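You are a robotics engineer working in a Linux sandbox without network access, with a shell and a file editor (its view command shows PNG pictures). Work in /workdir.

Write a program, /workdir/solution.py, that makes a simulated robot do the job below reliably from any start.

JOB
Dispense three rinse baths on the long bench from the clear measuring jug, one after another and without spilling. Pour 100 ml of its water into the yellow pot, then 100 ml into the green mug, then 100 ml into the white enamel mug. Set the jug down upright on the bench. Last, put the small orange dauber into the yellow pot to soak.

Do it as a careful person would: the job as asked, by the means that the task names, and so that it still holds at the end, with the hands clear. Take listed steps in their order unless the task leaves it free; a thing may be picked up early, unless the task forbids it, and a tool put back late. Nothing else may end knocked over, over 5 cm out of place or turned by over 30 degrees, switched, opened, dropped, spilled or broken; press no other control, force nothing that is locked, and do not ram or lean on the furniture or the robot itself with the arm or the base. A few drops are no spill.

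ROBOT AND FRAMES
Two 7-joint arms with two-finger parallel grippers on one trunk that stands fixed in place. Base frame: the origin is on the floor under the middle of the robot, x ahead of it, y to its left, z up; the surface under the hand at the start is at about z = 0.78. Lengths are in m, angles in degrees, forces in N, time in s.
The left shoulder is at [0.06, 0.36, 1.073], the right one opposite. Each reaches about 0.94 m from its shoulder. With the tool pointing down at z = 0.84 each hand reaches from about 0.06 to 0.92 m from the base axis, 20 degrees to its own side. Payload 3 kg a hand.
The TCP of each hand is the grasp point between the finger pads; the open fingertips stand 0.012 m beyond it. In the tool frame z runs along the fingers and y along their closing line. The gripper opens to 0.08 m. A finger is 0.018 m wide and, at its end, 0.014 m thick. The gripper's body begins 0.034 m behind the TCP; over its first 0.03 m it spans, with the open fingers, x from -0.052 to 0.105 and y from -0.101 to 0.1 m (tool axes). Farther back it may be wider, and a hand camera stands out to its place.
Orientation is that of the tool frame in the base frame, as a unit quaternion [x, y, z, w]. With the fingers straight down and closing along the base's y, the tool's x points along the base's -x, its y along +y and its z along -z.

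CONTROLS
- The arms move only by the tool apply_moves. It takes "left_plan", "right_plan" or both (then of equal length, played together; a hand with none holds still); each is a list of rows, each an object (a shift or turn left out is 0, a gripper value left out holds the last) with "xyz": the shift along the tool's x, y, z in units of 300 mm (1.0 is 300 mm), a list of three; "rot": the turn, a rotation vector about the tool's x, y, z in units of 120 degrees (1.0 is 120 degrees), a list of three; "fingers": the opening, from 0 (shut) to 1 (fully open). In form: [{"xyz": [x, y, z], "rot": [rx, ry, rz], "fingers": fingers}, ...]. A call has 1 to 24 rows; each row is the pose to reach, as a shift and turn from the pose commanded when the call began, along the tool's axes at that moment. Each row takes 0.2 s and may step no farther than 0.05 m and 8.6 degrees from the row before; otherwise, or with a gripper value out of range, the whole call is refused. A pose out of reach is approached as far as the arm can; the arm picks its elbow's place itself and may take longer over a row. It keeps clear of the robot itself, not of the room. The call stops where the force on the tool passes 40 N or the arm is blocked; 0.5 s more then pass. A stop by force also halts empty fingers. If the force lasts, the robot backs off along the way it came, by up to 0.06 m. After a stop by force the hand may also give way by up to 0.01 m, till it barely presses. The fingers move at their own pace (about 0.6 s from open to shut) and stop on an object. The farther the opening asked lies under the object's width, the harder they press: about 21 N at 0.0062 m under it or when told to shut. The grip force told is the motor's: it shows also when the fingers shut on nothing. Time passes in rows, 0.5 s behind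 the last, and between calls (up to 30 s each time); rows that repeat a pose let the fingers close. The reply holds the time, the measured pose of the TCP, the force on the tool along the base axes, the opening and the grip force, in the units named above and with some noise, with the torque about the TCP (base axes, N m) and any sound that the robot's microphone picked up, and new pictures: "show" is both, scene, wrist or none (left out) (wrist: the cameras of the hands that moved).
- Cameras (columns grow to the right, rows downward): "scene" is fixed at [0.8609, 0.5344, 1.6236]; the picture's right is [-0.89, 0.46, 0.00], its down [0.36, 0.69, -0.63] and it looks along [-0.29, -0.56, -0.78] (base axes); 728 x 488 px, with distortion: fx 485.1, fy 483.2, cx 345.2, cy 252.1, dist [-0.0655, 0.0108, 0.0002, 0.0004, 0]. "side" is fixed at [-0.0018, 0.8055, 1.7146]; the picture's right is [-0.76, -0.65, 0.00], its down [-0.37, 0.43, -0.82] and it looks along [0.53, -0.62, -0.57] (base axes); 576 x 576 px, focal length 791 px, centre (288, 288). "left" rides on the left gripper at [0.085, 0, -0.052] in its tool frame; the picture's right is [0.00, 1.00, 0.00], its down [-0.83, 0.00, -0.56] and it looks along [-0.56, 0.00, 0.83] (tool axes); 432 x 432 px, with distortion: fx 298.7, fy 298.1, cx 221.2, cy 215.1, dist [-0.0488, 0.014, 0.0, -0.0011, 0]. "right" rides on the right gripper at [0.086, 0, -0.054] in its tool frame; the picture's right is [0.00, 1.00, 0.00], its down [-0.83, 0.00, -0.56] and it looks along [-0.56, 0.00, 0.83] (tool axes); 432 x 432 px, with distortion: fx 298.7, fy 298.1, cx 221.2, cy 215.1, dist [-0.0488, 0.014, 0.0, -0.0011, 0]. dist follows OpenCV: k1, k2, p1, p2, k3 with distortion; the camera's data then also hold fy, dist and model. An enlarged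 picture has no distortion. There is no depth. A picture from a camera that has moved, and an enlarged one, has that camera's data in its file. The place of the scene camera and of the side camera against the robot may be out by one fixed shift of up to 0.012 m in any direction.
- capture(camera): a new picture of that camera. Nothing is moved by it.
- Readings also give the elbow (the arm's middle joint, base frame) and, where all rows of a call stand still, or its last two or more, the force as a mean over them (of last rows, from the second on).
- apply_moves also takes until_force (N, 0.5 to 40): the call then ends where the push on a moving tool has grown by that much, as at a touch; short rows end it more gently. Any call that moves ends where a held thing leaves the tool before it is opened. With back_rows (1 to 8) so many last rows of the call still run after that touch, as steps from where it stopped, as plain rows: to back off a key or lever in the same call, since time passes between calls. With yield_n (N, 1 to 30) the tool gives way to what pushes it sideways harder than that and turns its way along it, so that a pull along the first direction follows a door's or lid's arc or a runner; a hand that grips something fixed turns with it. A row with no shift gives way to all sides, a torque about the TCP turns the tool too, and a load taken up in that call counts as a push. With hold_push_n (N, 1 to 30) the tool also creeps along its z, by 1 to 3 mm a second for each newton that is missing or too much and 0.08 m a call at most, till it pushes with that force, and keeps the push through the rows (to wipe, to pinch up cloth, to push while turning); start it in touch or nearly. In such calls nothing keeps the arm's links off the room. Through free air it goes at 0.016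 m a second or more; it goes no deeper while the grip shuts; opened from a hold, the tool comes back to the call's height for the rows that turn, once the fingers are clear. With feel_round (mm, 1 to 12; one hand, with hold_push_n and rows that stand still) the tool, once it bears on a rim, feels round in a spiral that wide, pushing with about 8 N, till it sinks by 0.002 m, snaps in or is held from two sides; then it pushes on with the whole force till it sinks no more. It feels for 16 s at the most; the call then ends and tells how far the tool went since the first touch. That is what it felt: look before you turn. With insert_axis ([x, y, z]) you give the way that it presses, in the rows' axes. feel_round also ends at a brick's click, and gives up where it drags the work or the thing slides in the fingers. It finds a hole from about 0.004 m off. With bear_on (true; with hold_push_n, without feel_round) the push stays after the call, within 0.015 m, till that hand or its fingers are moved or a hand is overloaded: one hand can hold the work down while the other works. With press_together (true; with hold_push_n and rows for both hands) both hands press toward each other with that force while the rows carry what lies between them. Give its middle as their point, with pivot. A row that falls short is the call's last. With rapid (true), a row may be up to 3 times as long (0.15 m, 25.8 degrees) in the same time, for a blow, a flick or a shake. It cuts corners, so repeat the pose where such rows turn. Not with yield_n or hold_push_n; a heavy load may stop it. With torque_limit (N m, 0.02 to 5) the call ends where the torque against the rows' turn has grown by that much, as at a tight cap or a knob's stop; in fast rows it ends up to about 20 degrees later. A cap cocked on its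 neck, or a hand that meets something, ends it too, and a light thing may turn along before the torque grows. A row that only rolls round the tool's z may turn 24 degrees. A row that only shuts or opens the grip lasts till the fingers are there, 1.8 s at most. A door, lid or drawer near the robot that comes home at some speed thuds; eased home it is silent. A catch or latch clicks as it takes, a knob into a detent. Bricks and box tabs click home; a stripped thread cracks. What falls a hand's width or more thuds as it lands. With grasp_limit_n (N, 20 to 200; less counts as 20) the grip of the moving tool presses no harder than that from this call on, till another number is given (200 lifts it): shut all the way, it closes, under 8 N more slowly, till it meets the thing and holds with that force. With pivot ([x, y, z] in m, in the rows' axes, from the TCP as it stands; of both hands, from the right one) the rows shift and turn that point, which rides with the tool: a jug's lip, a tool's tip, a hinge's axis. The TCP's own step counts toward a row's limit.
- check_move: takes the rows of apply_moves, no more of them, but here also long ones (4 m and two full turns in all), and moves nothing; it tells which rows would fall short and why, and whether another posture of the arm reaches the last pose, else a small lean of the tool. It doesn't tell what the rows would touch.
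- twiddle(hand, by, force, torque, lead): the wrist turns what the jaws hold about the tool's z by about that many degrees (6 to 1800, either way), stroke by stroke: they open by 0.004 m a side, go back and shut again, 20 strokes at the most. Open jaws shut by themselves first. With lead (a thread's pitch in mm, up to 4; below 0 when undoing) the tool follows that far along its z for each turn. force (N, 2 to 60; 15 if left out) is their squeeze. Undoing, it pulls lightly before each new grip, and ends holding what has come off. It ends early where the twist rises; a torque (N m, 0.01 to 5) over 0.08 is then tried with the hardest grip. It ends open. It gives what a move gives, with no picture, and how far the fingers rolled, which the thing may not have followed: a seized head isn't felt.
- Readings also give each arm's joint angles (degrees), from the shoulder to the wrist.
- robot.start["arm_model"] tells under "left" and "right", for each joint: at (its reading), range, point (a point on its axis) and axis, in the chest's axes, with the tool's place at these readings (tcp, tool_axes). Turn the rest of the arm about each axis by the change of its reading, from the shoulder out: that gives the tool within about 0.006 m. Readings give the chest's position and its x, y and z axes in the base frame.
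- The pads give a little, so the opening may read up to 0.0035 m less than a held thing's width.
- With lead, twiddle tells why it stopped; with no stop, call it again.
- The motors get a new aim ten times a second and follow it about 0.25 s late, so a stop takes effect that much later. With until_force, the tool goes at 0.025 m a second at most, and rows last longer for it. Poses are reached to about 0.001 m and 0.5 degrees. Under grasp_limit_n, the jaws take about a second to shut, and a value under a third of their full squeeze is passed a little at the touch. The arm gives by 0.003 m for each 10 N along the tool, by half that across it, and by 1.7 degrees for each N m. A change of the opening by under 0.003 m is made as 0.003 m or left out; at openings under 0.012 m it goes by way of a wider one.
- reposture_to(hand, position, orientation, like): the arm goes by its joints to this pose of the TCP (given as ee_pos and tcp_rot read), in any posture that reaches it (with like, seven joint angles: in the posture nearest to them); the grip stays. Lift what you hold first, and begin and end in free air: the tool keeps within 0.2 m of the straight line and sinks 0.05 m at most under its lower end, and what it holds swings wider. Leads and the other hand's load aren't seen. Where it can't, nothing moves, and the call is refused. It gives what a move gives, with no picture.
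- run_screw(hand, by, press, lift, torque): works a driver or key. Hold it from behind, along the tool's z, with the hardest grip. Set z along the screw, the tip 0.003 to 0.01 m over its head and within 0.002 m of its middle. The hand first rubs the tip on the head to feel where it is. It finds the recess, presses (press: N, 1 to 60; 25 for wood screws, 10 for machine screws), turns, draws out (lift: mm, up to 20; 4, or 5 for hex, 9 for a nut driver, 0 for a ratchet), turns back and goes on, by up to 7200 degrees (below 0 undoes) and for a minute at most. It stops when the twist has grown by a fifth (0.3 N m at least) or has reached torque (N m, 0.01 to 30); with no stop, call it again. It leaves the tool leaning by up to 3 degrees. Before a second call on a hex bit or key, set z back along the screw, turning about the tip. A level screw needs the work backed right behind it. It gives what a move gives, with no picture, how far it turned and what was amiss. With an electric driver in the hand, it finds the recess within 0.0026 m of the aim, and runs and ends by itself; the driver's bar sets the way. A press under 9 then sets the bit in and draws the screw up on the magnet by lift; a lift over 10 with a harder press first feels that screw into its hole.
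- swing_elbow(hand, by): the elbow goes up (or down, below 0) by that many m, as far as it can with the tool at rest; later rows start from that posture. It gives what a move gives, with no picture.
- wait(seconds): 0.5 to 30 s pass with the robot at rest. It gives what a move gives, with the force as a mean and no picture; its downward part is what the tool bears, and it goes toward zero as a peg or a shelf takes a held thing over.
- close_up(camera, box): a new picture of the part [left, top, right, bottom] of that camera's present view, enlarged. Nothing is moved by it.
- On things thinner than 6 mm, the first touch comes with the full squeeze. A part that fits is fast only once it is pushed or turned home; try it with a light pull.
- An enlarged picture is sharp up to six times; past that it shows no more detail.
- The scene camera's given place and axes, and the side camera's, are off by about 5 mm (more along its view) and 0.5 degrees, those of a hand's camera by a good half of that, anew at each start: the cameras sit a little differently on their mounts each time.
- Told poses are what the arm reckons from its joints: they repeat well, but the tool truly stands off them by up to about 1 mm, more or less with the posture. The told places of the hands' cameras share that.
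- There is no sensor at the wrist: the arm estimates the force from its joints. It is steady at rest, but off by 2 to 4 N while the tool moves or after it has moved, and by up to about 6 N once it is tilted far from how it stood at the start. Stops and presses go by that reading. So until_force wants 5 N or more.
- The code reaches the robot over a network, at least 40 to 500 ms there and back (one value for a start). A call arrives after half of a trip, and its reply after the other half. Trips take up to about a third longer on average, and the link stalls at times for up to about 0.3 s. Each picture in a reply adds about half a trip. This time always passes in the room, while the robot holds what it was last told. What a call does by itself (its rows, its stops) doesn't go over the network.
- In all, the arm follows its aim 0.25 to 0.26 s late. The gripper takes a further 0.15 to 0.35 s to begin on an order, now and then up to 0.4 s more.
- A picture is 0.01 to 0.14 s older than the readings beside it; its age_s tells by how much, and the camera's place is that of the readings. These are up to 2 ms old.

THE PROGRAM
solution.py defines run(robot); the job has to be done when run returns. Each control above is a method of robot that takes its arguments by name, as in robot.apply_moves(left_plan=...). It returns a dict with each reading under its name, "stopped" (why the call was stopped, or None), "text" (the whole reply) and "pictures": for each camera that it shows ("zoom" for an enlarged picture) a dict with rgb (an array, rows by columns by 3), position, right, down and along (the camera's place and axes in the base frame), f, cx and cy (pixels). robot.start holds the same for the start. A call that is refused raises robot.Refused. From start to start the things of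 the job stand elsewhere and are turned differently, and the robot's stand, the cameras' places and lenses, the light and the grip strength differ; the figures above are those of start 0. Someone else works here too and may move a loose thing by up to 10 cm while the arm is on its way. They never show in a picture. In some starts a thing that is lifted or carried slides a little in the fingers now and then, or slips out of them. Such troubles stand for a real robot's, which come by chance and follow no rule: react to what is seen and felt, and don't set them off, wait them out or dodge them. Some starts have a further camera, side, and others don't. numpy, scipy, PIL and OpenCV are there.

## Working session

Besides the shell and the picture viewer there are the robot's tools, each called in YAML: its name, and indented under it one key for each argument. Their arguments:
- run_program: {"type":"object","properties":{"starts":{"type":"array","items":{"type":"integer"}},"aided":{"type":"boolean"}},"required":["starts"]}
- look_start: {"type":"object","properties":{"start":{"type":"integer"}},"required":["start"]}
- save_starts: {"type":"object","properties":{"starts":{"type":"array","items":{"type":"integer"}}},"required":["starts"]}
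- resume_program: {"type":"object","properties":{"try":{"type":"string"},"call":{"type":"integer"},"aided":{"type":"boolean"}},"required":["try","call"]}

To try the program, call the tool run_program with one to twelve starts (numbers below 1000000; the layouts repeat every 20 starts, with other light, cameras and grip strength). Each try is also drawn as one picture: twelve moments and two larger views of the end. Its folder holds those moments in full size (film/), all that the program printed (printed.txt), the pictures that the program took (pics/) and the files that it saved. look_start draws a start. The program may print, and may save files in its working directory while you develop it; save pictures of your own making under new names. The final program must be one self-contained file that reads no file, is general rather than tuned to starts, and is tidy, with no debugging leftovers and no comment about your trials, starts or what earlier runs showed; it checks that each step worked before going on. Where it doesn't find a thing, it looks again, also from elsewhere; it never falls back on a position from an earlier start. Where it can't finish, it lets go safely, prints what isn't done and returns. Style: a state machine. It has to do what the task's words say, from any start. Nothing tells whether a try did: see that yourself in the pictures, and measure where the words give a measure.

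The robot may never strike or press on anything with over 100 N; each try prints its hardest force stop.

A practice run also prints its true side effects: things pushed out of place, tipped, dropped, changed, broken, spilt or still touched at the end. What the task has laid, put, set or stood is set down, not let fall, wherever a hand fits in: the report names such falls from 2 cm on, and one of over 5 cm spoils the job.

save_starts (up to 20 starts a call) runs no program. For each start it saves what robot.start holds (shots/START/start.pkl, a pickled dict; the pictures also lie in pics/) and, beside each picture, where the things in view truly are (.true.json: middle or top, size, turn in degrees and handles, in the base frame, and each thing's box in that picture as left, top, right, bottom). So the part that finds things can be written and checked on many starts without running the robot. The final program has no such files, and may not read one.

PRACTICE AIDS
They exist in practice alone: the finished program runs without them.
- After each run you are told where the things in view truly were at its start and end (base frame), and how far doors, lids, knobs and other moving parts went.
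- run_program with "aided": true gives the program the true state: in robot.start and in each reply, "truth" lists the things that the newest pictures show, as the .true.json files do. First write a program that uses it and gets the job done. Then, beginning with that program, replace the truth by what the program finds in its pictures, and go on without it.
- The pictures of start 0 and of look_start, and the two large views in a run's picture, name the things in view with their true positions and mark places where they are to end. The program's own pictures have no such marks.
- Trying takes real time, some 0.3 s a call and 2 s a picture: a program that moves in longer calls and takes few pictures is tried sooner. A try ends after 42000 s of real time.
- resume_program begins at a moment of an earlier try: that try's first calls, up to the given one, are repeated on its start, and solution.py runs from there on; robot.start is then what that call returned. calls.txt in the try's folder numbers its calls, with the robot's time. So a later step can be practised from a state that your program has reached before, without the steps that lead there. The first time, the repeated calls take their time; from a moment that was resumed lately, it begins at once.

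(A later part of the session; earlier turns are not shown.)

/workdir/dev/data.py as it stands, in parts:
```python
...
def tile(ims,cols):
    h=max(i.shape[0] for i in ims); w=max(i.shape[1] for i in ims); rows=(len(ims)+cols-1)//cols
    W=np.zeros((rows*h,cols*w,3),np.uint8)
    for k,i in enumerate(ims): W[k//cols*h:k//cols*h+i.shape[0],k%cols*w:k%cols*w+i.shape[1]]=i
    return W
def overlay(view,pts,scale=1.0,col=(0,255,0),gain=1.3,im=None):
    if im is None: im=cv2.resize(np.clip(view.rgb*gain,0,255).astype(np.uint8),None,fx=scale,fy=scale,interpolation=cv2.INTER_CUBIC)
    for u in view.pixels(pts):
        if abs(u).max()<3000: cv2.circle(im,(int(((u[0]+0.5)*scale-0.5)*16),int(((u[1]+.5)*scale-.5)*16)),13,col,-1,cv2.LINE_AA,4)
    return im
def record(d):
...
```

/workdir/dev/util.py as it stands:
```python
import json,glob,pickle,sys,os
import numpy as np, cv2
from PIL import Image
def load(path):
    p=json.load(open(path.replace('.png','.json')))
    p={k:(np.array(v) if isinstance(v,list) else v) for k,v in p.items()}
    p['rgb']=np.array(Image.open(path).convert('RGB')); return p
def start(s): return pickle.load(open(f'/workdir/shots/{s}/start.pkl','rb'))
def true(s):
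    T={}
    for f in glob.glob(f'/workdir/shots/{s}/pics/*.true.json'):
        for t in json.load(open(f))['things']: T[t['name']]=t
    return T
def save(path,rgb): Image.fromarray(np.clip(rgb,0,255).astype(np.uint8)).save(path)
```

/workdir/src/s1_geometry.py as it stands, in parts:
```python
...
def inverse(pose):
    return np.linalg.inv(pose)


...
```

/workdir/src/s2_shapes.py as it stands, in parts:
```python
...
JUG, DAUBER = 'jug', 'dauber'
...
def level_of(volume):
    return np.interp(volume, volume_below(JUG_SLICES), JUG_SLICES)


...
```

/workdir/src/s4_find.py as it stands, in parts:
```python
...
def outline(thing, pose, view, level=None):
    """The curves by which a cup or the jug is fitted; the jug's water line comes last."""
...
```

```bash
cd /workdir; cat src/s8_job.py; cat dev/wrap.py dev/mk.sh dev/build.py dev/ed.py
```

```text
from s6_pour import *  # BUILD-DROP
from s7_eyes import *  # BUILD-DROP


# ---------------------------------------------------------------- the job

class State(Enum):
    SURVEY = auto()
    TAKE_JUG = auto()
    FETCH_JUG = auto()
    GAUGE = auto()
    POUR = auto()
    SET_DOWN = auto()
    TAKE_DAUBER = auto()
    SOAK = auto()
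    CHECK = auto()
    RECOVER = auto()
    GIVE_UP = auto()
    DONE = auto()


class Job:
    """The state machine. Each state is the method of the same name, which returns the next state."""
    MAX_STEPS, MAX_SETBACKS = 70, 10

    def __init__(self, robot):
        self.room = Room(find_bench([View(robot.start['pictures'][side]) for side in SIDES]))
        self.arms = {side: Arm(robot, side, self.room) for side in SIDES}
        self.eyes = Eyes(robot, self.room, self.arms)
        self.arm = self.held = self.grip = None     # the arm at work, what it holds and how
        self.upright = np.eye(4)                    # corrects what its camera tells of the held jug
        self.volume = 450.0                         # the water in the jug; nominal until it is gauged
        self.due = list(CUPS)                       # the cups that still wait for water
        self.bath = 0.0                             # the water in the first of them
        self.tipped = None                          # the tilts of a dose that is not yet gauged
        self.offsets = [0.0]                        # how much farther than reckoned the doses ran, as tilts
        self.jug_down = self.soaking = False

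    # ------------------------------------------------------------ moving and looking

    def other(self, arm):
        return self.arms['left' if arm.side == 'right' else 'right']

    def travel(self, arm, goals, costs=0.0, **options):
        """Go to the best of the goals; tells whether there was one."""
        choice = arm.choose([[goal] for goal in goals], costs, **options)
        if choice:
            arm.glide(goals[choice[0]], choice[1], **(CAREFULLY if 'hull' in options else {}))
        return bool(choice)

    def parking(self, arm):
        """Poses out of the way beside the work, with the camera on it; the best comes first."""
        side = SIDES[arm.side]
        return [looking([min(0.34, self.room.edge + 0.04) + x, (0.52 + y) * side, 1.28 + z],
                        [self.room.middle, 0.02 * side, 0.82], UP)
                for x, y, z in ((0, 0, 0), (0.05, 0, 0.05), (0.05, -0.05, 0.05), (0, 0.05, 0))]

    def park(self, arm):
        if not self.travel(arm, self.parking(arm), 3 * np.arange(4)):
            arm.repose(shift(0.4, 0.4 * SIDES[arm.side], 1.2) @ FINGERS_DOWN)
            self.travel(arm, self.parking(arm), 3 * np.arange(4))

    def overlook(self, arm, x, y, height=1.35):
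        """Put the camera high over that place; tells whether the arm could."""
        eye = np.array([x, y, height])
        home = (arm.shoulder - eye) * [1, 1, 0]
        turns = np.array([0, 45, -45, 90, -90])
        goals = [looking(eye, [x + 0.02, y / 2, 0.8], turn(z=angle)[:3, :3] @ home) for angle in turns]
        return self.travel(arm, goals, abs(turns) / 10)

    def look(self):
        """Bring all that stands on the bench up to date; gives the things seen and the working hand's view."""
        self.arm.rest(0.5)
        views = {side: self.eyes.view(side) for side in SIDES}
        loose = [thing for thing in THINGS if thing != self.held]
        return [thing for thing in loose if self.eyes.locate(thing, list(views.values()))], views[self.arm.side]

    def moved(self, layout, things=THINGS, by=0.012):
        return any(apart(self.room.things[thing], layout[thing]) > by for thing in things if thing != self.held)

    def grasp(self, arm, thing, grip, long_way, widths):
        """Come down on a thing, looking again at each stage, and close the fingers on it."""
        if self.arm not in (None, arm):
            self.park(self.arm)
        self.arm, layout = arm, dict(self.room.things)
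        arm.glide(shift(z=HOVER) @ layout[thing] @ grip, long_way, opening=min(widths[1] + 0.028, MAX_OPENING))
        for height in (0.055, 0.0):
            seen, view = self.look()
            if thing not in seen or self.moved(layout):
                raise Stopped(f'things have moved near the {thing}')
            goal = shift(z=height) @ self.room.things[thing] @ grip
            if height:
                arm.glide(goal, step=0.025)
            elif arm.touch(goal):
                raise Stopped(f'the hand met something on its way down to the {thing}')
        if thing == JUG:
            self.take_reference(self.room.things[JUG])
        arm.set_fingers(0)
        if not widths[0] < arm.opening < widths[1]:
            raise Stopped(f'the fingers missed the {thing}')
        self.held, self.grip, self.widths = thing, grip, widths
        arm.glide(shift(z=0.015) @ arm.pose, step=0.005)
        arm.rest(0.5)
        arm.glide(shift(z=CARRY if thing == JUG else HOVER) @ goal, step=0.025)
        self.check_hold()

    def check_hold(self):
        if self.arm.opening < self.widths[0]:
            raise Stopped(f'the {self.held} has left the fingers')

    def jug_views(self, pose):
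        """The working hand's view of the jug in that pose, and a close-up of its lower part."""
        view = self.eyes.view(self.arm.side)
        lower = carried(pose, JUG_HULL[JUG_HULL[:, 2] < 0.075])
        return [view, self.eyes.enlarged(view, lower[view.shows(view.pixels(lower))])]

    def take_reference(self, pose):
        """The jug still stands on the bench, so whatever tilt the camera shows of it is the camera's error."""
        self.arm.rest(0.5)
        seen, support = track_held(self.jug_views(pose), pose)
        if support < 0.3 or apart(seen, pose) > 0.008:
            raise Stopped('the jug is not between the fingers')
        self.upright = inverse(seen) @ standing(*(seen @ [0, 0, 0.1, 1])[:2], heading(seen))

    def prospect(self, arm, grip):
        """What it costs to take the jug by that grip and to pour what is due, and the way round to it."""
        errand = down_to(self.room.things[JUG] @ grip)
        (cost,), (long_way,), (path,) = arm.rate(errand[None], without=(JUG,))
        if not np.isfinite(cost):
            return np.inf, long_way
        arm, watcher = arm.after(np.concatenate([path, errand[::-1]])), self.parking(self.other(arm))[0]
        for later, cup in enumerate(self.due):
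            _, jugs, costs = ways_to_pour(self.room, cup, self.volume - later * DOSE, watcher)
            ratings, _, paths = arm.rate(jugs @ grip, **laden(grip))
            best = np.argmin(ratings + costs)
            if not np.isfinite(ratings[best] + costs[best]):
                return (cost + 20 * (len(self.due) - later) if later else np.inf), long_way
            cost += ratings[best] + costs[best]
            arm = arm.after(paths[best, :-len(jugs[best]) + 1])
        return cost, long_way

    # ------------------------------------------------------------ the states

    def survey(self):
        """Find all things from above, from further places if need be, and park both hands."""
        missing, views = [thing for thing in THINGS if not (thing == DAUBER and self.soaking)], []
        for x, y in ((0.02, 0.17), (-0.1, 0.2), (0.12, 0.17), (0.02, 0.3)):
            for side, arm in self.arms.items():
                self.overlook(arm, self.room.middle + x, y * SIDES[side])
            arm.rest(0.5)
            latest = [self.eyes.view(side) for side in SIDES]
            missing = [thing for thing in missing if not self.eyes.locate(thing, latest, afresh=True)]
            views += latest
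            if not missing:
                break
        for arm in self.arms.values():
            self.park(arm)
        if missing:
            raise Failure(f'cannot find the {" or the ".join(map(str, missing))}')
        if not self.eyes.calibrated:
            arm.rest(0.5)
            self.eyes.swivel(views + [self.eyes.view(side) for side in SIDES])
            for thing in THINGS:
                self.eyes.locate(thing, views, afresh=True)
        self.arm = None
        return State.TAKE_DAUBER if self.jug_down and not self.due else State.TAKE_JUG

    def take_jug(self):
        """Take the jug by the arm and the grip that suit the pours best."""
        options = [(*self.prospect(arm, grip), arm, grip) for arm in self.arms.values() for grip in POURING_GRIPS]
        cost, long_way, arm, grip = min(options, key=lambda option: option[0])
        if not np.isfinite(cost):
            return State.FETCH_JUG
        self.grasp(arm, JUG, grip, long_way, (0.043, 0.054))
        return State.GAUGE

    def fetch_jug(self):
        """The jug cannot be taken for pouring where it stands: take it by its rim, to move it."""
        errands = [down_to(self.room.things[JUG] @ grip) for grip in RIM_GRIPS]
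        for arm in sorted(self.arms.values(), key=lambda arm: np.linalg.norm(self.room.things[JUG][:3, 3] - arm.shoulder)):
            choice = arm.choose(errands, without=(JUG,))
            if choice:
                self.grasp(arm, JUG, RIM_GRIPS[choice[0]], choice[1], (0.001, 0.01))
                return State.SET_DOWN
        raise Failure('the jug is out of reach')

    def gauge(self):
        """Measure how the jug hangs in the fingers and how much water it holds, and book the last dose."""
        self.travel(self.arm, *gauging_poses(self.room, self.grip), **laden(self.grip))
        self.arm.rest(1.5)
        self.check_hold()
        pose = self.arm.measured @ inverse(self.grip) @ inverse(self.upright)
        views = self.jug_views(pose)
        expected = None if self.tipped is None else level_of(self.volume - outflow(self.volume, self.tipped))
        pose, support = track_held(views, pose)
        pose, level, support = fit_held(views, pose, find_level(views, pose, expected))
        self.grip = inverse(pose @ self.upright) @ self.arm.measured
        volume = volume_below(level)
        if self.tipped is not None:
            dose = self.volume - volume
            self.offsets.append(brentq(lambda extra: outflow(self.volume, self.tipped + extra) - max(dose, 0.1), -20, 20))
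            self.bath, self.tipped = self.bath + dose, None
            if self.bath > DOSE - 7:
                print(f'{self.due.pop(0)}: {self.bath:.0f} ml')
                self.bath = 0.0
        self.volume = volume
        return State.POUR if self.due else State.SET_DOWN

    def pour(self):
        """Carry the jug to the next cup, make sure of that cup's place, and tip out what it still lacks."""
        arm, cup, grip, layout = self.arm, self.due[0], self.grip, dict(self.room.things)
        pours, jugs, costs = ways_to_pour(self.room, cup, self.volume, self.other(arm).pose)
        choice = arm.choose(jugs @ grip, costs, **laden(grip))
        if not choice:
            return State.SET_DOWN
        pour = pours[choice[0]]
        arm.glide(pour.jug([0])[0] @ grip, choice[1], **CAREFULLY)
        self.look()
        if self.moved(layout, by=0.008):
            return State.POUR
        try:
            arm.play(pour.jug(pour.ready * eased(16)) @ grip)
            seen, view = self.look()
            self.check_hold()
            if self.moved(layout, [cup]):
                return State.POUR
            grip = grip @ inverse(arm.measured) @ arm.pose      # the arm gives under the load
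            self.tipped = dosing_tilts(self.volume, DOSE - self.bath) - np.mean(self.offsets)
            arm.play(pour.jug(pour.ready + (self.tipped[0] - pour.ready) * eased(6)) @ grip)
            arm.play(pour.jug(self.tipped) @ grip)
        finally:
            arm.play(pour.jug(tilt(arm.pose @ inverse(grip)) * (1 - eased(18))) @ grip)
        return State.GAUGE

    def set_down(self):
        """Stand the jug on a free place: for good, or to grip it anew."""
        arm, layout = self.arm, dict(self.room.things)
        places, costs = jug_places(self.room, bool(self.due))
        choice = arm.choose([down_to(place @ self.grip) for place in places], costs, **laden(self.grip))
        if not choice:
            raise Failure('there is no place for the jug')
        goal = places[choice[0]] @ self.grip
        arm.glide(shift(z=CARRY) @ goal, choice[1], **CAREFULLY)
        self.look()
        self.check_hold()
        if self.moved(layout):
            return State.SET_DOWN
        arm.glide(shift(z=0.025) @ goal, step=0.025)
        arm.touch(shift(z=-0.004) @ goal)
        self.room.things[JUG] = places[choice[0]]
        self.let_go(min(arm.opening + 0.03, MAX_OPENING))
        if JUG not in self.look()[0]:
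            raise Stopped('the jug does not show where it was set down')
        self.jug_down = not self.due
        return State.TAKE_DAUBER if self.jug_down else State.TAKE_JUG

    def let_go(self, opening):
        self.arm.set_fingers(opening)
        self.held = None
        self.arm.glide(shift(z=HOVER) @ self.arm.pose, step=0.025)

    def take_dauber(self):
        """Take the dauber with the arm that reaches both it and the pot best."""
        dauber, options = self.room.things[DAUBER], []
        grips, costs = dauber_grips(self.room)
        errands = np.stack([down_to(dauber @ grip) for grip in grips])
        for arm in self.arms.values():
            ratings, long_way, paths = arm.rate(errands, **DAUBER_HAND)
            for index in np.argsort(ratings + costs)[:3]:
                if np.isfinite(ratings[index]):
                    tools, depths = dips(self.room.things[POT], grips[index], 0.025)
                    later = arm.after(np.concatenate([paths[index], errands[index, ::-1]]))
                    onward = later.rate(np.stack([down_to(tool) for tool in tools]), without=(DAUBER, POT))[0] + depths
                    options.append((ratings[index] + costs[index] + onward.min(), arm, grips[index], long_way[index]))
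        cost, arm, grip, long_way = min(options, key=lambda option: option[0], default=(np.inf, None, None, None))
        if not np.isfinite(cost):
            raise Failure('no arm can bring the dauber to the pot')
        self.grasp(arm, DAUBER, grip, long_way, (0.012, 0.026))
        return State.SOAK

    def soak(self):
        """Lower the dauber into the pot as far as the fingers fit, and let it go."""
        arm, layout = self.arm, dict(self.room.things)
        opening = arm.opening + 0.005
        tools, costs = dips(layout[POT], self.grip, opening)
        choice = arm.choose([down_to(tool) for tool in tools], costs, without=(DAUBER, POT))
        if not choice:
            raise Failure('the pot is out of reach')
        goal = tools[choice[0]]
        for height in (0.12, 0.075):
            arm.glide(shift(z=height) @ goal, choice[1] and height > 0.1, step=0.03)
            seen, _ = self.look()
            self.check_hold()
            if POT not in seen or self.moved(layout):
                arm.glide(shift(z=0.12) @ goal)
                return State.SOAK
            goal = shift(*(self.room.things[POT] - layout[POT])[:3, 3]) @ tools[choice[0]]
        arm.touch(goal)
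        self.let_go(opening)
        return State.CHECK

    def check(self):
        """Look into the pot for the dauber."""
        pot = self.room.things[POT]
        eye = pot[:3, 3] + [0, 0, 0.36]
        home = (self.arm.shoulder - eye) * [1, 1, 0]
        self.travel(self.arm, [looking(eye, pot[:3, 3], turn(z=angle)[:3, :3] @ home) for angle in range(0, 360, 30)])
        _, view = self.look()
        xs, ys = (pot[axis, 3] + np.arange(-0.03, 0.0301, 0.001) for axis in (0, 1))
        self.soaking = view.plan(view.coloured('orange'), xs, ys, 0.04)[0].sum() > 80
        if not self.soaking:
            raise Stopped('the dauber does not show in the pot')
        self.park(self.arm)
        return State.DONE

    def recover(self):
        """After a setback: rise clear, and take up the job from what is still in the hand."""
        arm = self.arm
        if arm is None:
            return State.SURVEY
        if self.held and arm.opening > self.widths[0]:
            arm.glide(shift(z=max(BENCH_Z + 0.25 - arm.pose[2, 3], 0.01)) @ arm.pose, step=0.025)
            return State.SOAK if self.held == DAUBER else State.GAUGE if arm.opening > 0.02 else State.SET_DOWN
        arm.set_fingers(min(arm.opening + 0.02, MAX_OPENING))
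        self.held = None
        arm.glide(shift(z=max(BENCH_Z + 0.27 - arm.pose[2, 3], 0.01)) @ arm.pose, step=0.025)
        self.park(arm)
        return State.SURVEY

    def give_up(self):
        return State.DONE


def run(robot):
    job, state, setbacks = Job(robot), State.SURVEY, 0
    for step in itertools.count():
        if state is State.DONE:
            break
        try:
            state = getattr(job, state.name.lower())()
        except (Stopped, robot.Refused) as trouble:
            print(f'{state.name}: {trouble}')
            setbacks += 1
            state = State.RECOVER if setbacks < job.MAX_SETBACKS else State.GIVE_UP
        except Failure as failure:
            print(f'{state.name}: {failure}')
            state = State.GIVE_UP
        if step == job.MAX_STEPS:
            state = State.GIVE_UP
import time, pickle, traceback
LOG=open('log.txt','w'); REC=[]; CTX=dict(state='INIT',n=0,truth={},clock=0,job=None,calls=0)
def log(*a): LOG.write(f"[{CTX['calls']} {CTX['clock']:.0f}s] "+' '.join(map(str,a))+'\n'); LOG.flush()
NAMES={POT:('yellow pot',0,0),MUG:('mug',0.019,0),ENAMEL:('enamel mug',0.016,0),JUG:('measuring jug',0.0137,180),DAUBER:('mask dauber',0,0)}
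def true_place(th):
    n,off,flip=NAMES[th]; t=CTX['truth'].get(n)
    if t is None: return None
    a=np.radians(t['yaw']); return standing(*(np.array(t['centre'][:2])-off*np.array([np.cos(a),np.sin(a)])),t['yaw']+flip)
class Proxy:
    def __init__(s,r): s.r=r; s.start=r.start; s.Refused=r.Refused; s.note(r.start)
    def note(s,rep):
        job=CTX['job']
        for t in rep.get('truth') or []:
            if 'centre' not in t: continue
            old=CTX['truth'].get(t['name']); CTX['truth'][t['name']]=t
            held=job and job.held and NAMES[job.held][0]==t['name']
            if old and not held and np.linalg.norm(np.subtract(old['centre'],t['centre']))>0.0025 and not old.get('held'): log('TRUTH-MOVED',t['name'],old['centre'],old['yaw'],'->',t['centre'],t['yaw'],'tilt',t['tilt'],'tcp dist',[[round(float(np.linalg.norm(np.subtract(p,old['centre']))),2) for p in (CTX.get(k,(0,0,0)),rep.get(k,(0,0,0)))] for k in ('left_ee_pos','right_ee_pos')])
            if held:
                t['held']=True; k=job.arm.side
                if k+'_ee_pos' in rep:
                    rel=1000*Rotation.from_quat(rep[k+'_tcp_rot']).inv().apply(np.subtract(t['centre'],rep[k+'_ee_pos'])); t['rel']=old.get('rel',rel)
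                    if np.linalg.norm(rel-t['rel'])>3.2: log('SLID',t['name'],t['rel'].round(1),'->',rel.round(1),'tilt',t['tilt'],'z',t['foot_top_z'],'o',rep[k+'_opening']); t['rel']=rel
                elif 'rel' in old: t['rel']=old['rel']
        for k in ('left_ee_pos','right_ee_pos'):
            if k in rep: CTX[k]=rep[k]
    def __getattr__(s,name):
        def call(**k):
            t=time.time()
            try: rep=getattr(s.r,name)(**k)
            except s.Refused as e: log('REFUSED',name,e); raise
            finally: CTX['calls']+=1
            dt=time.time()-t; c0=CTX['clock']; CTX['clock']=rep.get('clock',c0); s.note(rep)
            extra=[l for l in rep['text'].split('\n') if l and 'joints allow' not in l and not l.startswith(('left_','right_','chest','clock','truth'))]
            if name in('apply_moves','wait','reposture_to') and (rep.get('stopped') or extra or dt>40): log(name,'real %.0f robot %.1f'%(dt,CTX['clock']-c0),rep.get('stopped'),str(extra)[:260] if extra else '')
            if name=='check_move' and 'fall short' in rep['text']: log('check_move',rep['text'][:160].replace('\n',' '))
            if rep.get('pictures'):
                job=CTX['job']; CTX['n']+=1
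                REC.append(dict(n=CTX['n'],call=name,cam=k.get('camera'),state=CTX['state'],clock=CTX['clock'],mounts=dict(job.eyes.mounts),truth=dict(CTX['truth']),things={str(a):b for a,b in job.room.things.items()},edge=job.room.edge,
                    side=job.arm and job.arm.side,tool=job.arm and job.arm.measured,cmd=job.arm and job.arm.pose,grip=job.grip,held=job.held,volume=job.volume,upright=job.upright))
            return rep
        return call
def wrap_state(name):
    f=getattr(Job,name)
    def g(self):
        CTX['job']=self; CTX['state']=name; log('==',name)
        try: return f(self)
        except Exception as e: log('!!',type(e).__name__,e); raise
    setattr(Job,name,g)
def errors(self,things):
    out=[]
    for th in THINGS:
        T=true_place(th)
        if th==self.held: continue
        out.append(f"{str(th)[:3]}{'' if th in things else '?'}"+('' if T is None or th not in self.room.things else ':%.0f'%(1000*np.hypot(*(T-self.room.things[th])[:2,3]))))
    return ' '.join(out)
_look=Job.look
def look(self,*a,**k):
    r=_look(self,*a,**k); log('look',self.arm.side[0],'z %.3f'%self.arm.measured[2,3],'o %.4f'%self.arm.opening,errors(self,r[0])); return r
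Job.look=look
def ingrip(self):
    d=inverse(min(POURING_GRIPS,key=lambda g:abs(g-self.grip).sum())@inverse(self.grip)@shift(-0.06,0,0.117))@shift(-0.06,0,0.117); d=inverse(d)
    return f"d {np.round(1000*d[:3,3],1)} {np.round(rotation_vector(d),2)}"
_gauge=Job.gauge
def gauge(self):
    tipped=self.tipped; v0=self.volume; off=np.mean(self.offsets)
    if DRY and tipped is not None: self.tipped=None; self.due.pop(0)
    r=_gauge(self); t=CTX['truth'].get('measuring jug')
    log('gauge %.1f'%self.volume,'dose %.1f'%(v0-self.volume),ingrip(self),'tilt %.1f'%tilt(self.arm.measured@inverse(self.grip)),'true',t and t['tilt'],'ref',np.round(rotation_vector(self.upright),2),'offsets',np.round(self.offsets,2))
    if tipped is not None: REC.append(dict(pour=tipped,v0=v0,v1=self.volume,off=off))
    return r
Job.gauge=gauge
if DRY:
    def dosing_tilts(volume,dose): return np.full(2,brim_tilt(volume)-READY)
for st in State:
    if st is not State.DONE: wrap_state(st.name.lower())
_run=run
def run(robot):
    t=time.time()
    try: _run(Proxy(robot))
    except Exception: log(traceback.format_exc()); print(traceback.format_exc()[-600:])
    finally: log('END real %.0f'%(time.time()-t)); pickle.dump(REC,open('rec.pkl','wb'))
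#!/bin/bash
# usage: mk.sh DRYVALUE [extra.py]
cd /workdir; echo "DRY=$1" > dev/_flag.py; python3 dev/build.py dev/_flag.py dev/wrap.py $2
import sys,glob
parts=sorted(glob.glob('/workdir/src/s[0-9]*.py'))
skip=[a[1:] for a in sys.argv[1:] if a.startswith('-')]
txt=''.join(''.join(l for l in open(p) if 'BUILD-DROP' not in l) for p in parts if not any(k in p for k in skip))
for f in sys.argv[1:]:
    if not f.startswith('-'): txt+='\n\n'+open(f).read()
open('/workdir/solution.py','w').write(txt); compile(txt,'solution.py','exec'); print(len(txt.split('\n')),'lines')
def sub(p,*pairs):
    p='/workdir/src/'+p; s=open(p).read()
    for a,b in zip(pairs[::2],pairs[1::2]):
        assert a in s,a
        s=s.replace(a,b)
    open(p,'w').write(s)
def block(p,a,b,new):
    p='/workdir/src/'+p; s=open(p).read(); i=s.index(a); j=s.index(b,i) if b else len(s)
    open(p,'w').write(s[:i]+new+s[j:])
```

```bash
cd /workdir; cat dev/data.py dev/t_show.py dev/t_held.py; grep -h -E "SLID|gauge [0-9]|== (take_jug|set_down|pour)" runs/016_start1/log.txt runs/016_start6/log.txt | cut -c1-170
```

```text
import sys; sys.path[:0]=['/workdir/src','/workdir/dev']
from util import *
from s2_shapes import *
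def runs(): return sorted([d for d in glob.glob('/workdir/runs/01[012]_start*')],key=lambda d:int(d.split('start')[-1])%20)
def pics(d): return [(os.path.basename(f)[4:-4],load(f)) for f in sorted(glob.glob(d+'/pics/*.png'))]
def places(T):
    out={}
    for key,n,off,flip in ((POT,'yellow pot',0,0),(MUG,'mug',0.019,0),(ENAMEL,'enamel mug',0.016,0),(JUG,'measuring jug',0.0137,180),(DAUBER,'mask dauber',0,0)):
        if n not in T: continue
        t=T[n]; a=np.radians(t['yaw']); c=np.array(t['centre'][:2])-off*np.array([np.cos(a),np.sin(a)]); out[key]=standing(*c,t['yaw']+flip)
    return out
def tile(ims,cols):
    h=max(i.shape[0] for i in ims); w=max(i.shape[1] for i in ims); rows=(len(ims)+cols-1)//cols
    W=np.zeros((rows*h,cols*w,3),np.uint8)
    for k,i in enumerate(ims): W[k//cols*h:k//cols*h+i.shape[0],k%cols*w:k%cols*w+i.shape[1]]=i
    return W
def overlay(view,pts,scale=1.0,col=(0,255,0),gain=1.3,im=None):
    if im is None: im=cv2.resize(np.clip(view.rgb*gain,0,255).astype(np.uint8),None,fx=scale,fy=scale,interpolation=cv2.INTER_CUBIC)
    for u in view.pixels(pts):
        if abs(u).max()<3000: cv2.circle(im,(int(((u[0]+0.5)*scale-0.5)*16),int(((u[1]+.5)*scale-.5)*16)),13,col,-1,cv2.LINE_AA,4)
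    return im
def record(d):
    from s3_view import View
    R=pickle.load(open(d+'/rec.pkl','rb')); files=sorted(glob.glob(d+'/pics/*.png')); files=[f for f in files if not os.path.basename(f).startswith('000')]
    P=[r for r in R if 'n' in r]; assert len(P)==len(files),(len(P),len(files))
    for r,f in zip(P,files):
        r['file']=f; r['view']=(lambda f=f,r=r:View(load(f),r['mounts'][r['cam']],r['cam']))
        r['things']={next(t for t in THINGS if str(t)==k):v for k,v in r['things'].items()}
    return P,[r for r in R if 'pour' in r]
from data import *
P,_=record(sys.argv[1]); sel=eval('[r for r in P if '+sys.argv[2]+']'); sz=int(sys.argv[4]) if len(sys.argv)>4 else 390; ims=[]
for r in sel:
    im=cv2.resize(r['view']().rgb,(sz,sz),interpolation=cv2.INTER_AREA); im=np.clip(im*1.2,0,255).astype(np.uint8); cv2.putText(im,f"{r['n']} {r['state']} {r['cam']} {r['clock']:.0f}",(3,12),0,0.45,(255,255,0)); ims.append(im)
save('m.png',tile(ims,int(sys.argv[3])))
from data import *
from s4_find import *
np.set_printoptions(suppress=True,linewidth=200,precision=2)
P,_=record('../runs/015_start0'); G=[r for r in P if r['state']=='gauge']
base=inverse(G[2]['grip'])@inverse(G[2]['upright']); ims=[]
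pivot=shift(-0.06,0,0.117)
for a,b in zip(G[::2],G[1::2]):
    V=[a['view'](),b['view']()]; pose=a['tool']@base
    def model(n,view):
        T=pose@pivot@nudge(n)@inverse(pivot); C=outline(JUG,T,view); C.append((carried(T,shoreline(turn(n[7],n[8],0)@T,0.0555+n[6])),False)); return C
    for doubt in ([1e-6]*3+[1e-3]*3+[0.002,1e-3,1e-3],[1e-6]*3+[1e-3]*3+[0.002,2,2],[0.0003]*3+[0.3]*3+[0.002,1e-3,1e-3],[0.0003]*3+[0.3]*3+[0.002,2,2]):
        n,sup=fit_edges(V,model,np.zeros(9),doubt,[0.001,0.0007,0.0005,0.0004,0.0003,0.0003,0.0003])
        print(a['n'],'%.1f'%volume_below(0.0555+n[6]),1000*n[:3],n[3:6],n[7:],sup.max(0))
    ims.append(overlay(V[1],np.vstack([c for c,r in model(n,V[1])]),780/V[1].size[0]))
print(V[1].size); save('m.png',tile(ims,2))
[18 38s] == take_jug
[36 62s] == set_down
[50 85s] == take_jug
[74 120s] gauge 365.2 dose 84.8 d [-0.5 -0.2 -1.1] [ 0.23  0.2  -0.31] tilt 0.1 true 0 ref [-0.18  0.08 -0.  ] offsets [0.]
[74 120s] == pour
[79 126s] == pour
[84 128s] == pour
[89 131s] == pour
[106 152s] gauge 366.5 dose -1.3 d [-0.2  0.2 -1.2] [ 0.17  0.37 -0.41] tilt 0.2 true 0 ref [-0.18  0.08 -0.  ] offsets [0.]
[106 152s] == pour
[111 157s] == pour
[128 177s] gauge 369.9 dose -3.4 d [-0.3  0.3 -1.2] [ 0.04  0.55 -0.5 ] tilt 0.4 true 0 ref [-0.18  0.08 -0.  ] offsets [0.]
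[128 177s] == pour
[143 203s] SLID measuring jug [  0.1 -62.9  44.3] -> [  0.9 -60.8  48.9] tilt 2 z [0.904, 1.055] o 0.0478
[147 209s] gauge 324.2 dose 45.7 d [-0.3 -0.1 -1.7] [ 0.68  1.26 -0.51] tilt 1.0 true 2 ref [-0.18  0.08 -0.  ] offsets [0.]
[147 209s] == set_down
[152 212s] == set_down
[191 262s] SLID mask dauber [-8.2 -2.  24.5] -> [-28.9  -4.7  51.3] tilt 24 z [0.782, 0.844] o 0.025
[18 43s] == take_jug
[41 84s] gauge 387.4 dose 62.6 d [-0.8  0.2 -2.4] [-1.1   0.08  1.62] tilt 1.0 true 0 ref [-0.1  0.1 -0. ] offsets [0.]
[41 84s] == pour
[44 94s] SLID measuring jug [ -0.5 -62.7  45. ] -> [ -0.1 -60.6  49.5] tilt 3 z [0.902, 1.057] o 0.0479
[60 121s] gauge 385.0 dose 2.4 d [-1.   0.3 -3.2] [-0.56  2.78  0.2 ] tilt 2.6 true 3 ref [-0.1  0.1 -0. ] offsets [0.]
[60 121s] == pour
[65 128s] == pour
[82 155s] gauge 386.7 dose -1.7 d [-0.7  1.2 -5.3] [ 0.17  4.16 -1.75] tilt 1.7 true 1 ref [-0.1  0.1 -0. ] offsets [0.]
[82 155s] == pour
[87 161s] == pour
[92 166s] == pour
[97 170s] == pour
[102 174s] == pour
[119 198s] gauge 385.9 dose 0.8 d [-1.2  0.9 -4.9] [ 0.15  4.1  -1.77] tilt 0.4 true 1 ref [-0.1  0.1 -0. ] offsets [0.]
[119 198s] == set_down
[121 202s] SLID measuring jug [ -0.1 -60.6  49.5] -> [ -1.  -59.2  52.7] tilt 0 z [0.909, 1.055] o 0.0475
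[158 265s] SLID mask dauber [ 1.2  0.4 24.4] -> [ 0.1  2.8 56.4] tilt 0 z [0.784, 0.838] o 0.0245
```

```bash
cd /workdir/dev; python3 - <<'E'
from data import *
for d in ('016_start1','016_start8'):
    P,_=record('../runs/'+d); print(d,[(r['n'],r['state'][:5],r['call'][:2],r['cam'][0]) for r in P if r['state'] in('gauge','take_jug')])
E
python3 t_show.py ../runs/016_start1 "r['state']=='gauge'" 4 390
```

```text
016_start1 [(15, 'take_', 'ca', 'l'), (16, 'take_', 'ca', 'r'), (17, 'take_', 'ca', 'l'), (18, 'take_', 'ca', 'r'), (19, 'take_', 'ca', 'r'), (20, 'take_', 'cl', 'r'), (21, 'gauge', 'ca', 'r'), (22, 'gauge', 'cl', 'r'), (33, 'gauge', 'ca', 'r'), (34, 'gauge', 'cl', 'r'), (41, 'gauge', 'ca', 'r'), (42, 'gauge', 'cl', 'r'), (47, 'gauge', 'ca', 'r'), (48, 'gauge', 'cl', 'r')]
016_start8 [(15, 'take_', 'ca', 'l'), (16, 'take_', 'ca', 'r'), (17, 'take_', 'ca', 'l'), (18, 'take_', 'ca', 'r'), (19, 'take_', 'ca', 'r'), (20, 'take_', 'cl', 'r'), (21, 'gauge', 'ca', 'r'), (22, 'gauge', 'cl', 'r'), (27, 'gauge', 'ca', 'r'), (28, 'gauge', 'cl', 'r'), (33, 'take_', 'ca', 'l'), (34, 'take_', 'ca', 'r'), (35, 'take_', 'ca', 'l'), (36, 'take_', 'ca', 'r'), (39, 'take_', 'ca', 'l'), (40, 'take_', 'ca', 'r'), (41, 'take_', 'ca', 'l'), (42, 'take_', 'ca', 'r'), (45, 'take_', 'ca', 'l'), (46, 'take_', 'ca', 'r'), (47, 'take_', 'ca', 'l'), (48, 'take_', 'ca', 'r'), (51, 'take_', 'ca', 'l'), (52, 'take_', 'ca', 'r'), (53, 'take_', 'ca', 'l'), (54, 'take_', 'ca', 'r'), (57, 'take_', 'ca', 'l'), (58, 'take_', 'ca', 'r'), (59, 'take_', 'ca', 'l'), (60, 'take_', 'ca', 'r'), (63, 'take_', 'ca', 'l'), (64, 'take_', 'ca', 'r'), (65, 'take_', 'ca', 'l'), (66, 'take_', 'ca', 'r'), (69, 'take_', 'ca', 'l'), (70, 'take_', 'ca', 'r'), (71, 'take_', 'ca', 'l'), (72, 'take_', 'ca', 'r'), (75,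 'take_', 'ca', 'l'), (76, 'take_', 'ca', 'r'), (77, 'take_', 'ca', 'l'), (78, 'take_', 'ca', 'r'), (81, 'take_', 'ca', 'l'), (82, 'take_', 'ca', 'r'), (83, 'take_', 'ca', 'l'), (84, 'take_', 'ca', 'r'), (87, 'take_', 'ca', 'l'), (88, 'take_', 'ca', 'r'), (89, 'take_', 'ca', 'l'), (90, 'take_', 'ca', 'r')]
```

View /workdir/dev/m.png

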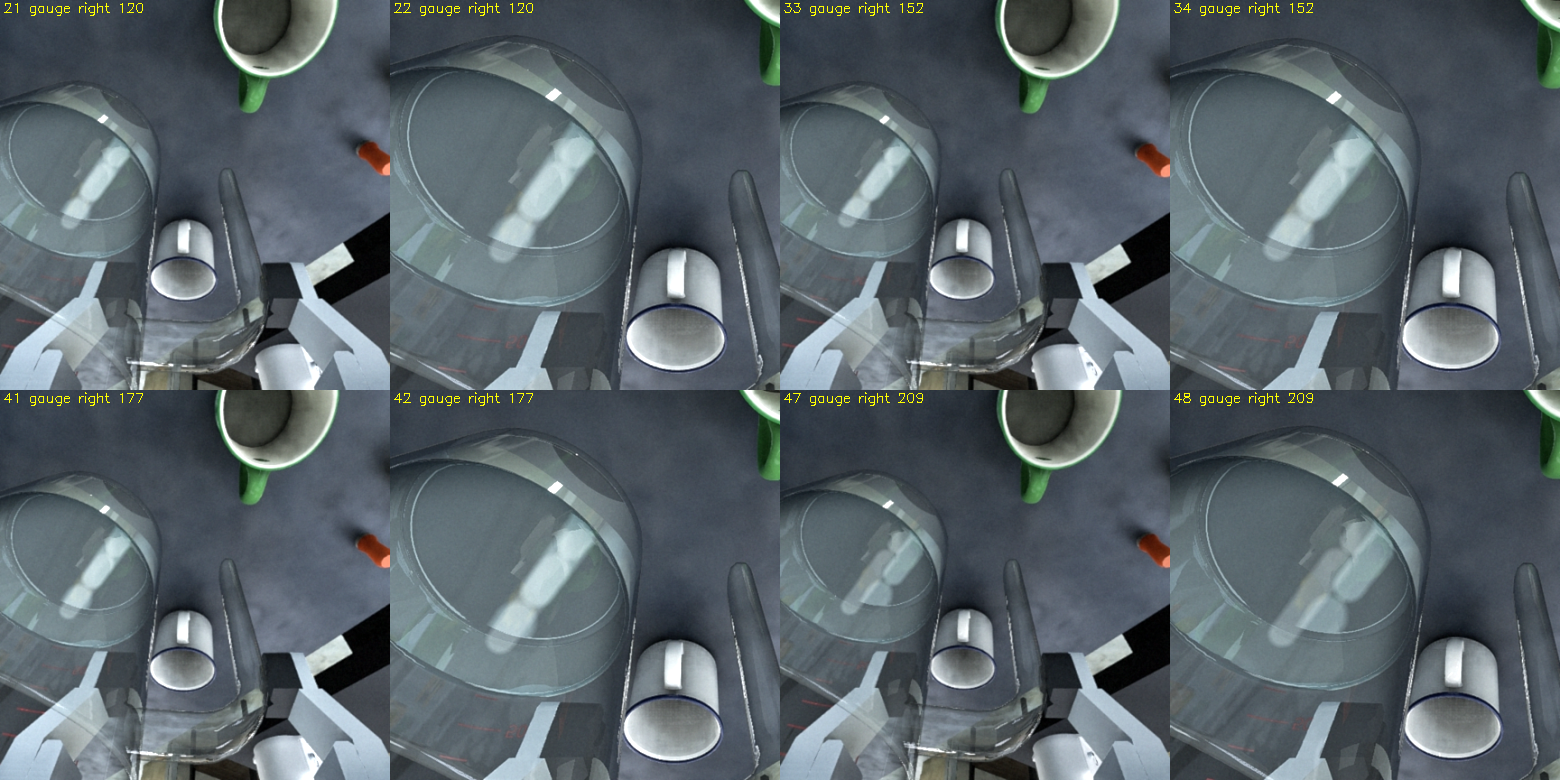

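```bash
cd /workdir/dev; python3 t_show.py ../runs/016_start1 "r['state']=='pour' and r['cam']=='left'" 4 390; grep -E "look|==" ../runs/016_start1/log.txt | sed -n 12,40p | cut -c1-110
```

```text
[69 114s] == gauge
[74 120s] == pour
[79 126s] look r z 1.028 o 0.0482 yel?:3 gre:1 ena:0 dau:53
[79 126s] == pour
[84 128s] look r z 1.028 o 0.0482 yel?:3 gre:1 ena:0 dau:2
[84 128s] == pour
[89 131s] look r z 1.028 o 0.0482 yel?:3 gre:1 ena:0 dau:52
[89 131s] == pour
[94 133s] look r z 1.028 o 0.0482 yel?:3 gre:1 ena:0 dau:52
[98 138s] look r z 1.003 o 0.0482 yel:3 gre:1 ena:0 dau:52
[101 146s] == gauge
[106 152s] == pour
[111 157s] look r z 1.028 o 0.0482 yel:3 gre:1 ena:0 dau:3
[111 157s] == pour
[116 159s] look r z 1.028 o 0.0482 yel:3 gre:1 ena:0 dau:3
[120 164s] look r z 0.987 o 0.0482 yel:3 gre:1 ena:0 dau:3
[123 171s] == gauge
[128 177s] == pour
[134 186s] look r z 1.028 o 0.0482 yel:3 gre:1 ena:1 dau:3
[138 192s] look r z 1.004 o 0.0480 yel:3 gre:1 ena:1 dau:53
[141 199s] == gauge
[147 209s] == set_down
[152 212s] look r z 1.028 o 0.0478 yel:3 gre:1 ena:1 dau:3
[152 212s] == set_down
[157 215s] look r z 1.028 o 0.0478 yel:3 gre:1 ena:1 dau:3
[165 226s] look r z 1.048 o 0.0778 yel:3 gre:1 ena:1 jug:1 dau:3
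[165 226s] == take_dauber
[169 231s] look r z 0.984 o 0.0538 yel:2 gre:1 ena:1 jug:1 dau:1
[173 234s] look r z 0.888 o 0.0538 yel:2 gre:1 ena:1 jug:1 dau:1
```

View /workdir/dev/m.png

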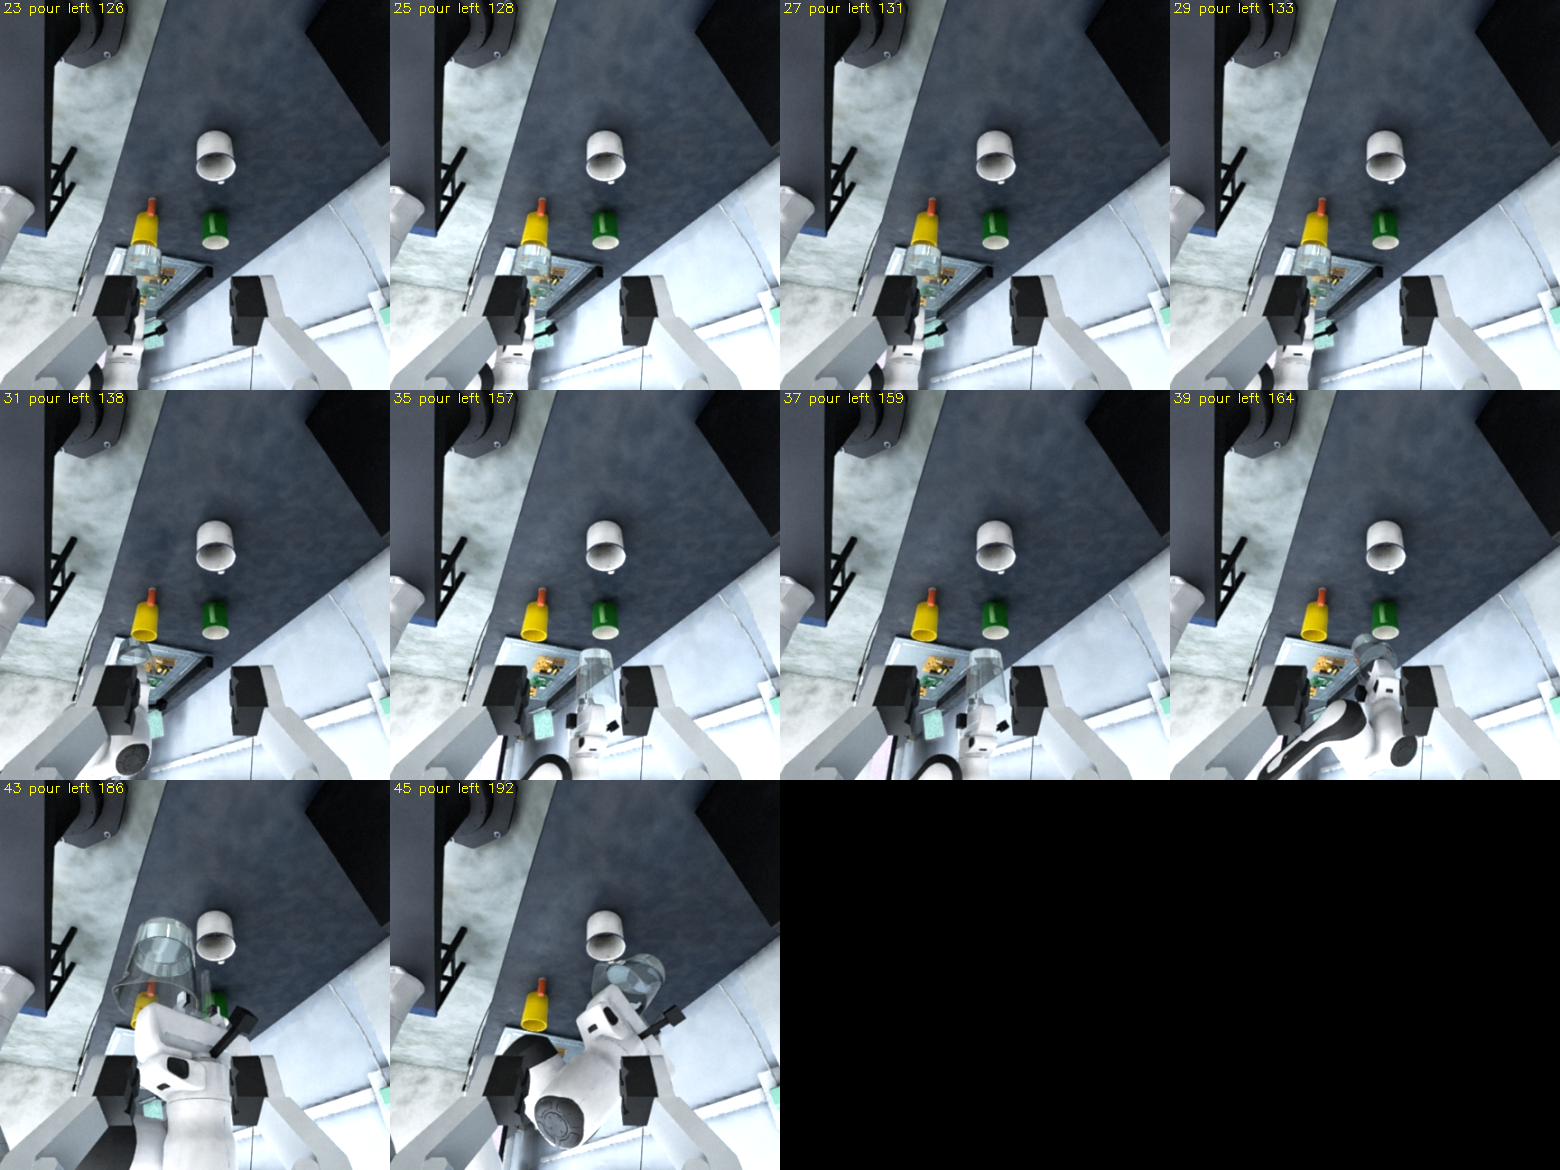

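```bash
cd /workdir/dev; python3 - <<'E'
from data import *
from s4_find import *
ims=[]
for d,n in (('016_start1',34),('016_start7',None)):
    P,_=record('../runs/'+d); G=[r for r in P if r['state']=='gauge']
    r=G[3]; a=G[2]; V=[a['view'](),r['view']()]
    pose=a['tool']@inverse(G[4]['grip'])@inverse(a['upright'])
    lv=level_of(G[4]['volume'])
    v=V[1]; s=780/v.size[0]
    t=cv2.resize(v.rgb,None,fx=s,fy=s,interpolation=cv2.INTER_CUBIC).astype(np.float32)
    t=np.clip((t-40)*2.2,0,255).astype(np.uint8)
    ims.append(overlay(v,np.vstack([c for c,_ in outline(JUG,pose,v,lv)]),s,im=t))
save('m.png',tile(ims,2))
E
```

```text
(no output)
```

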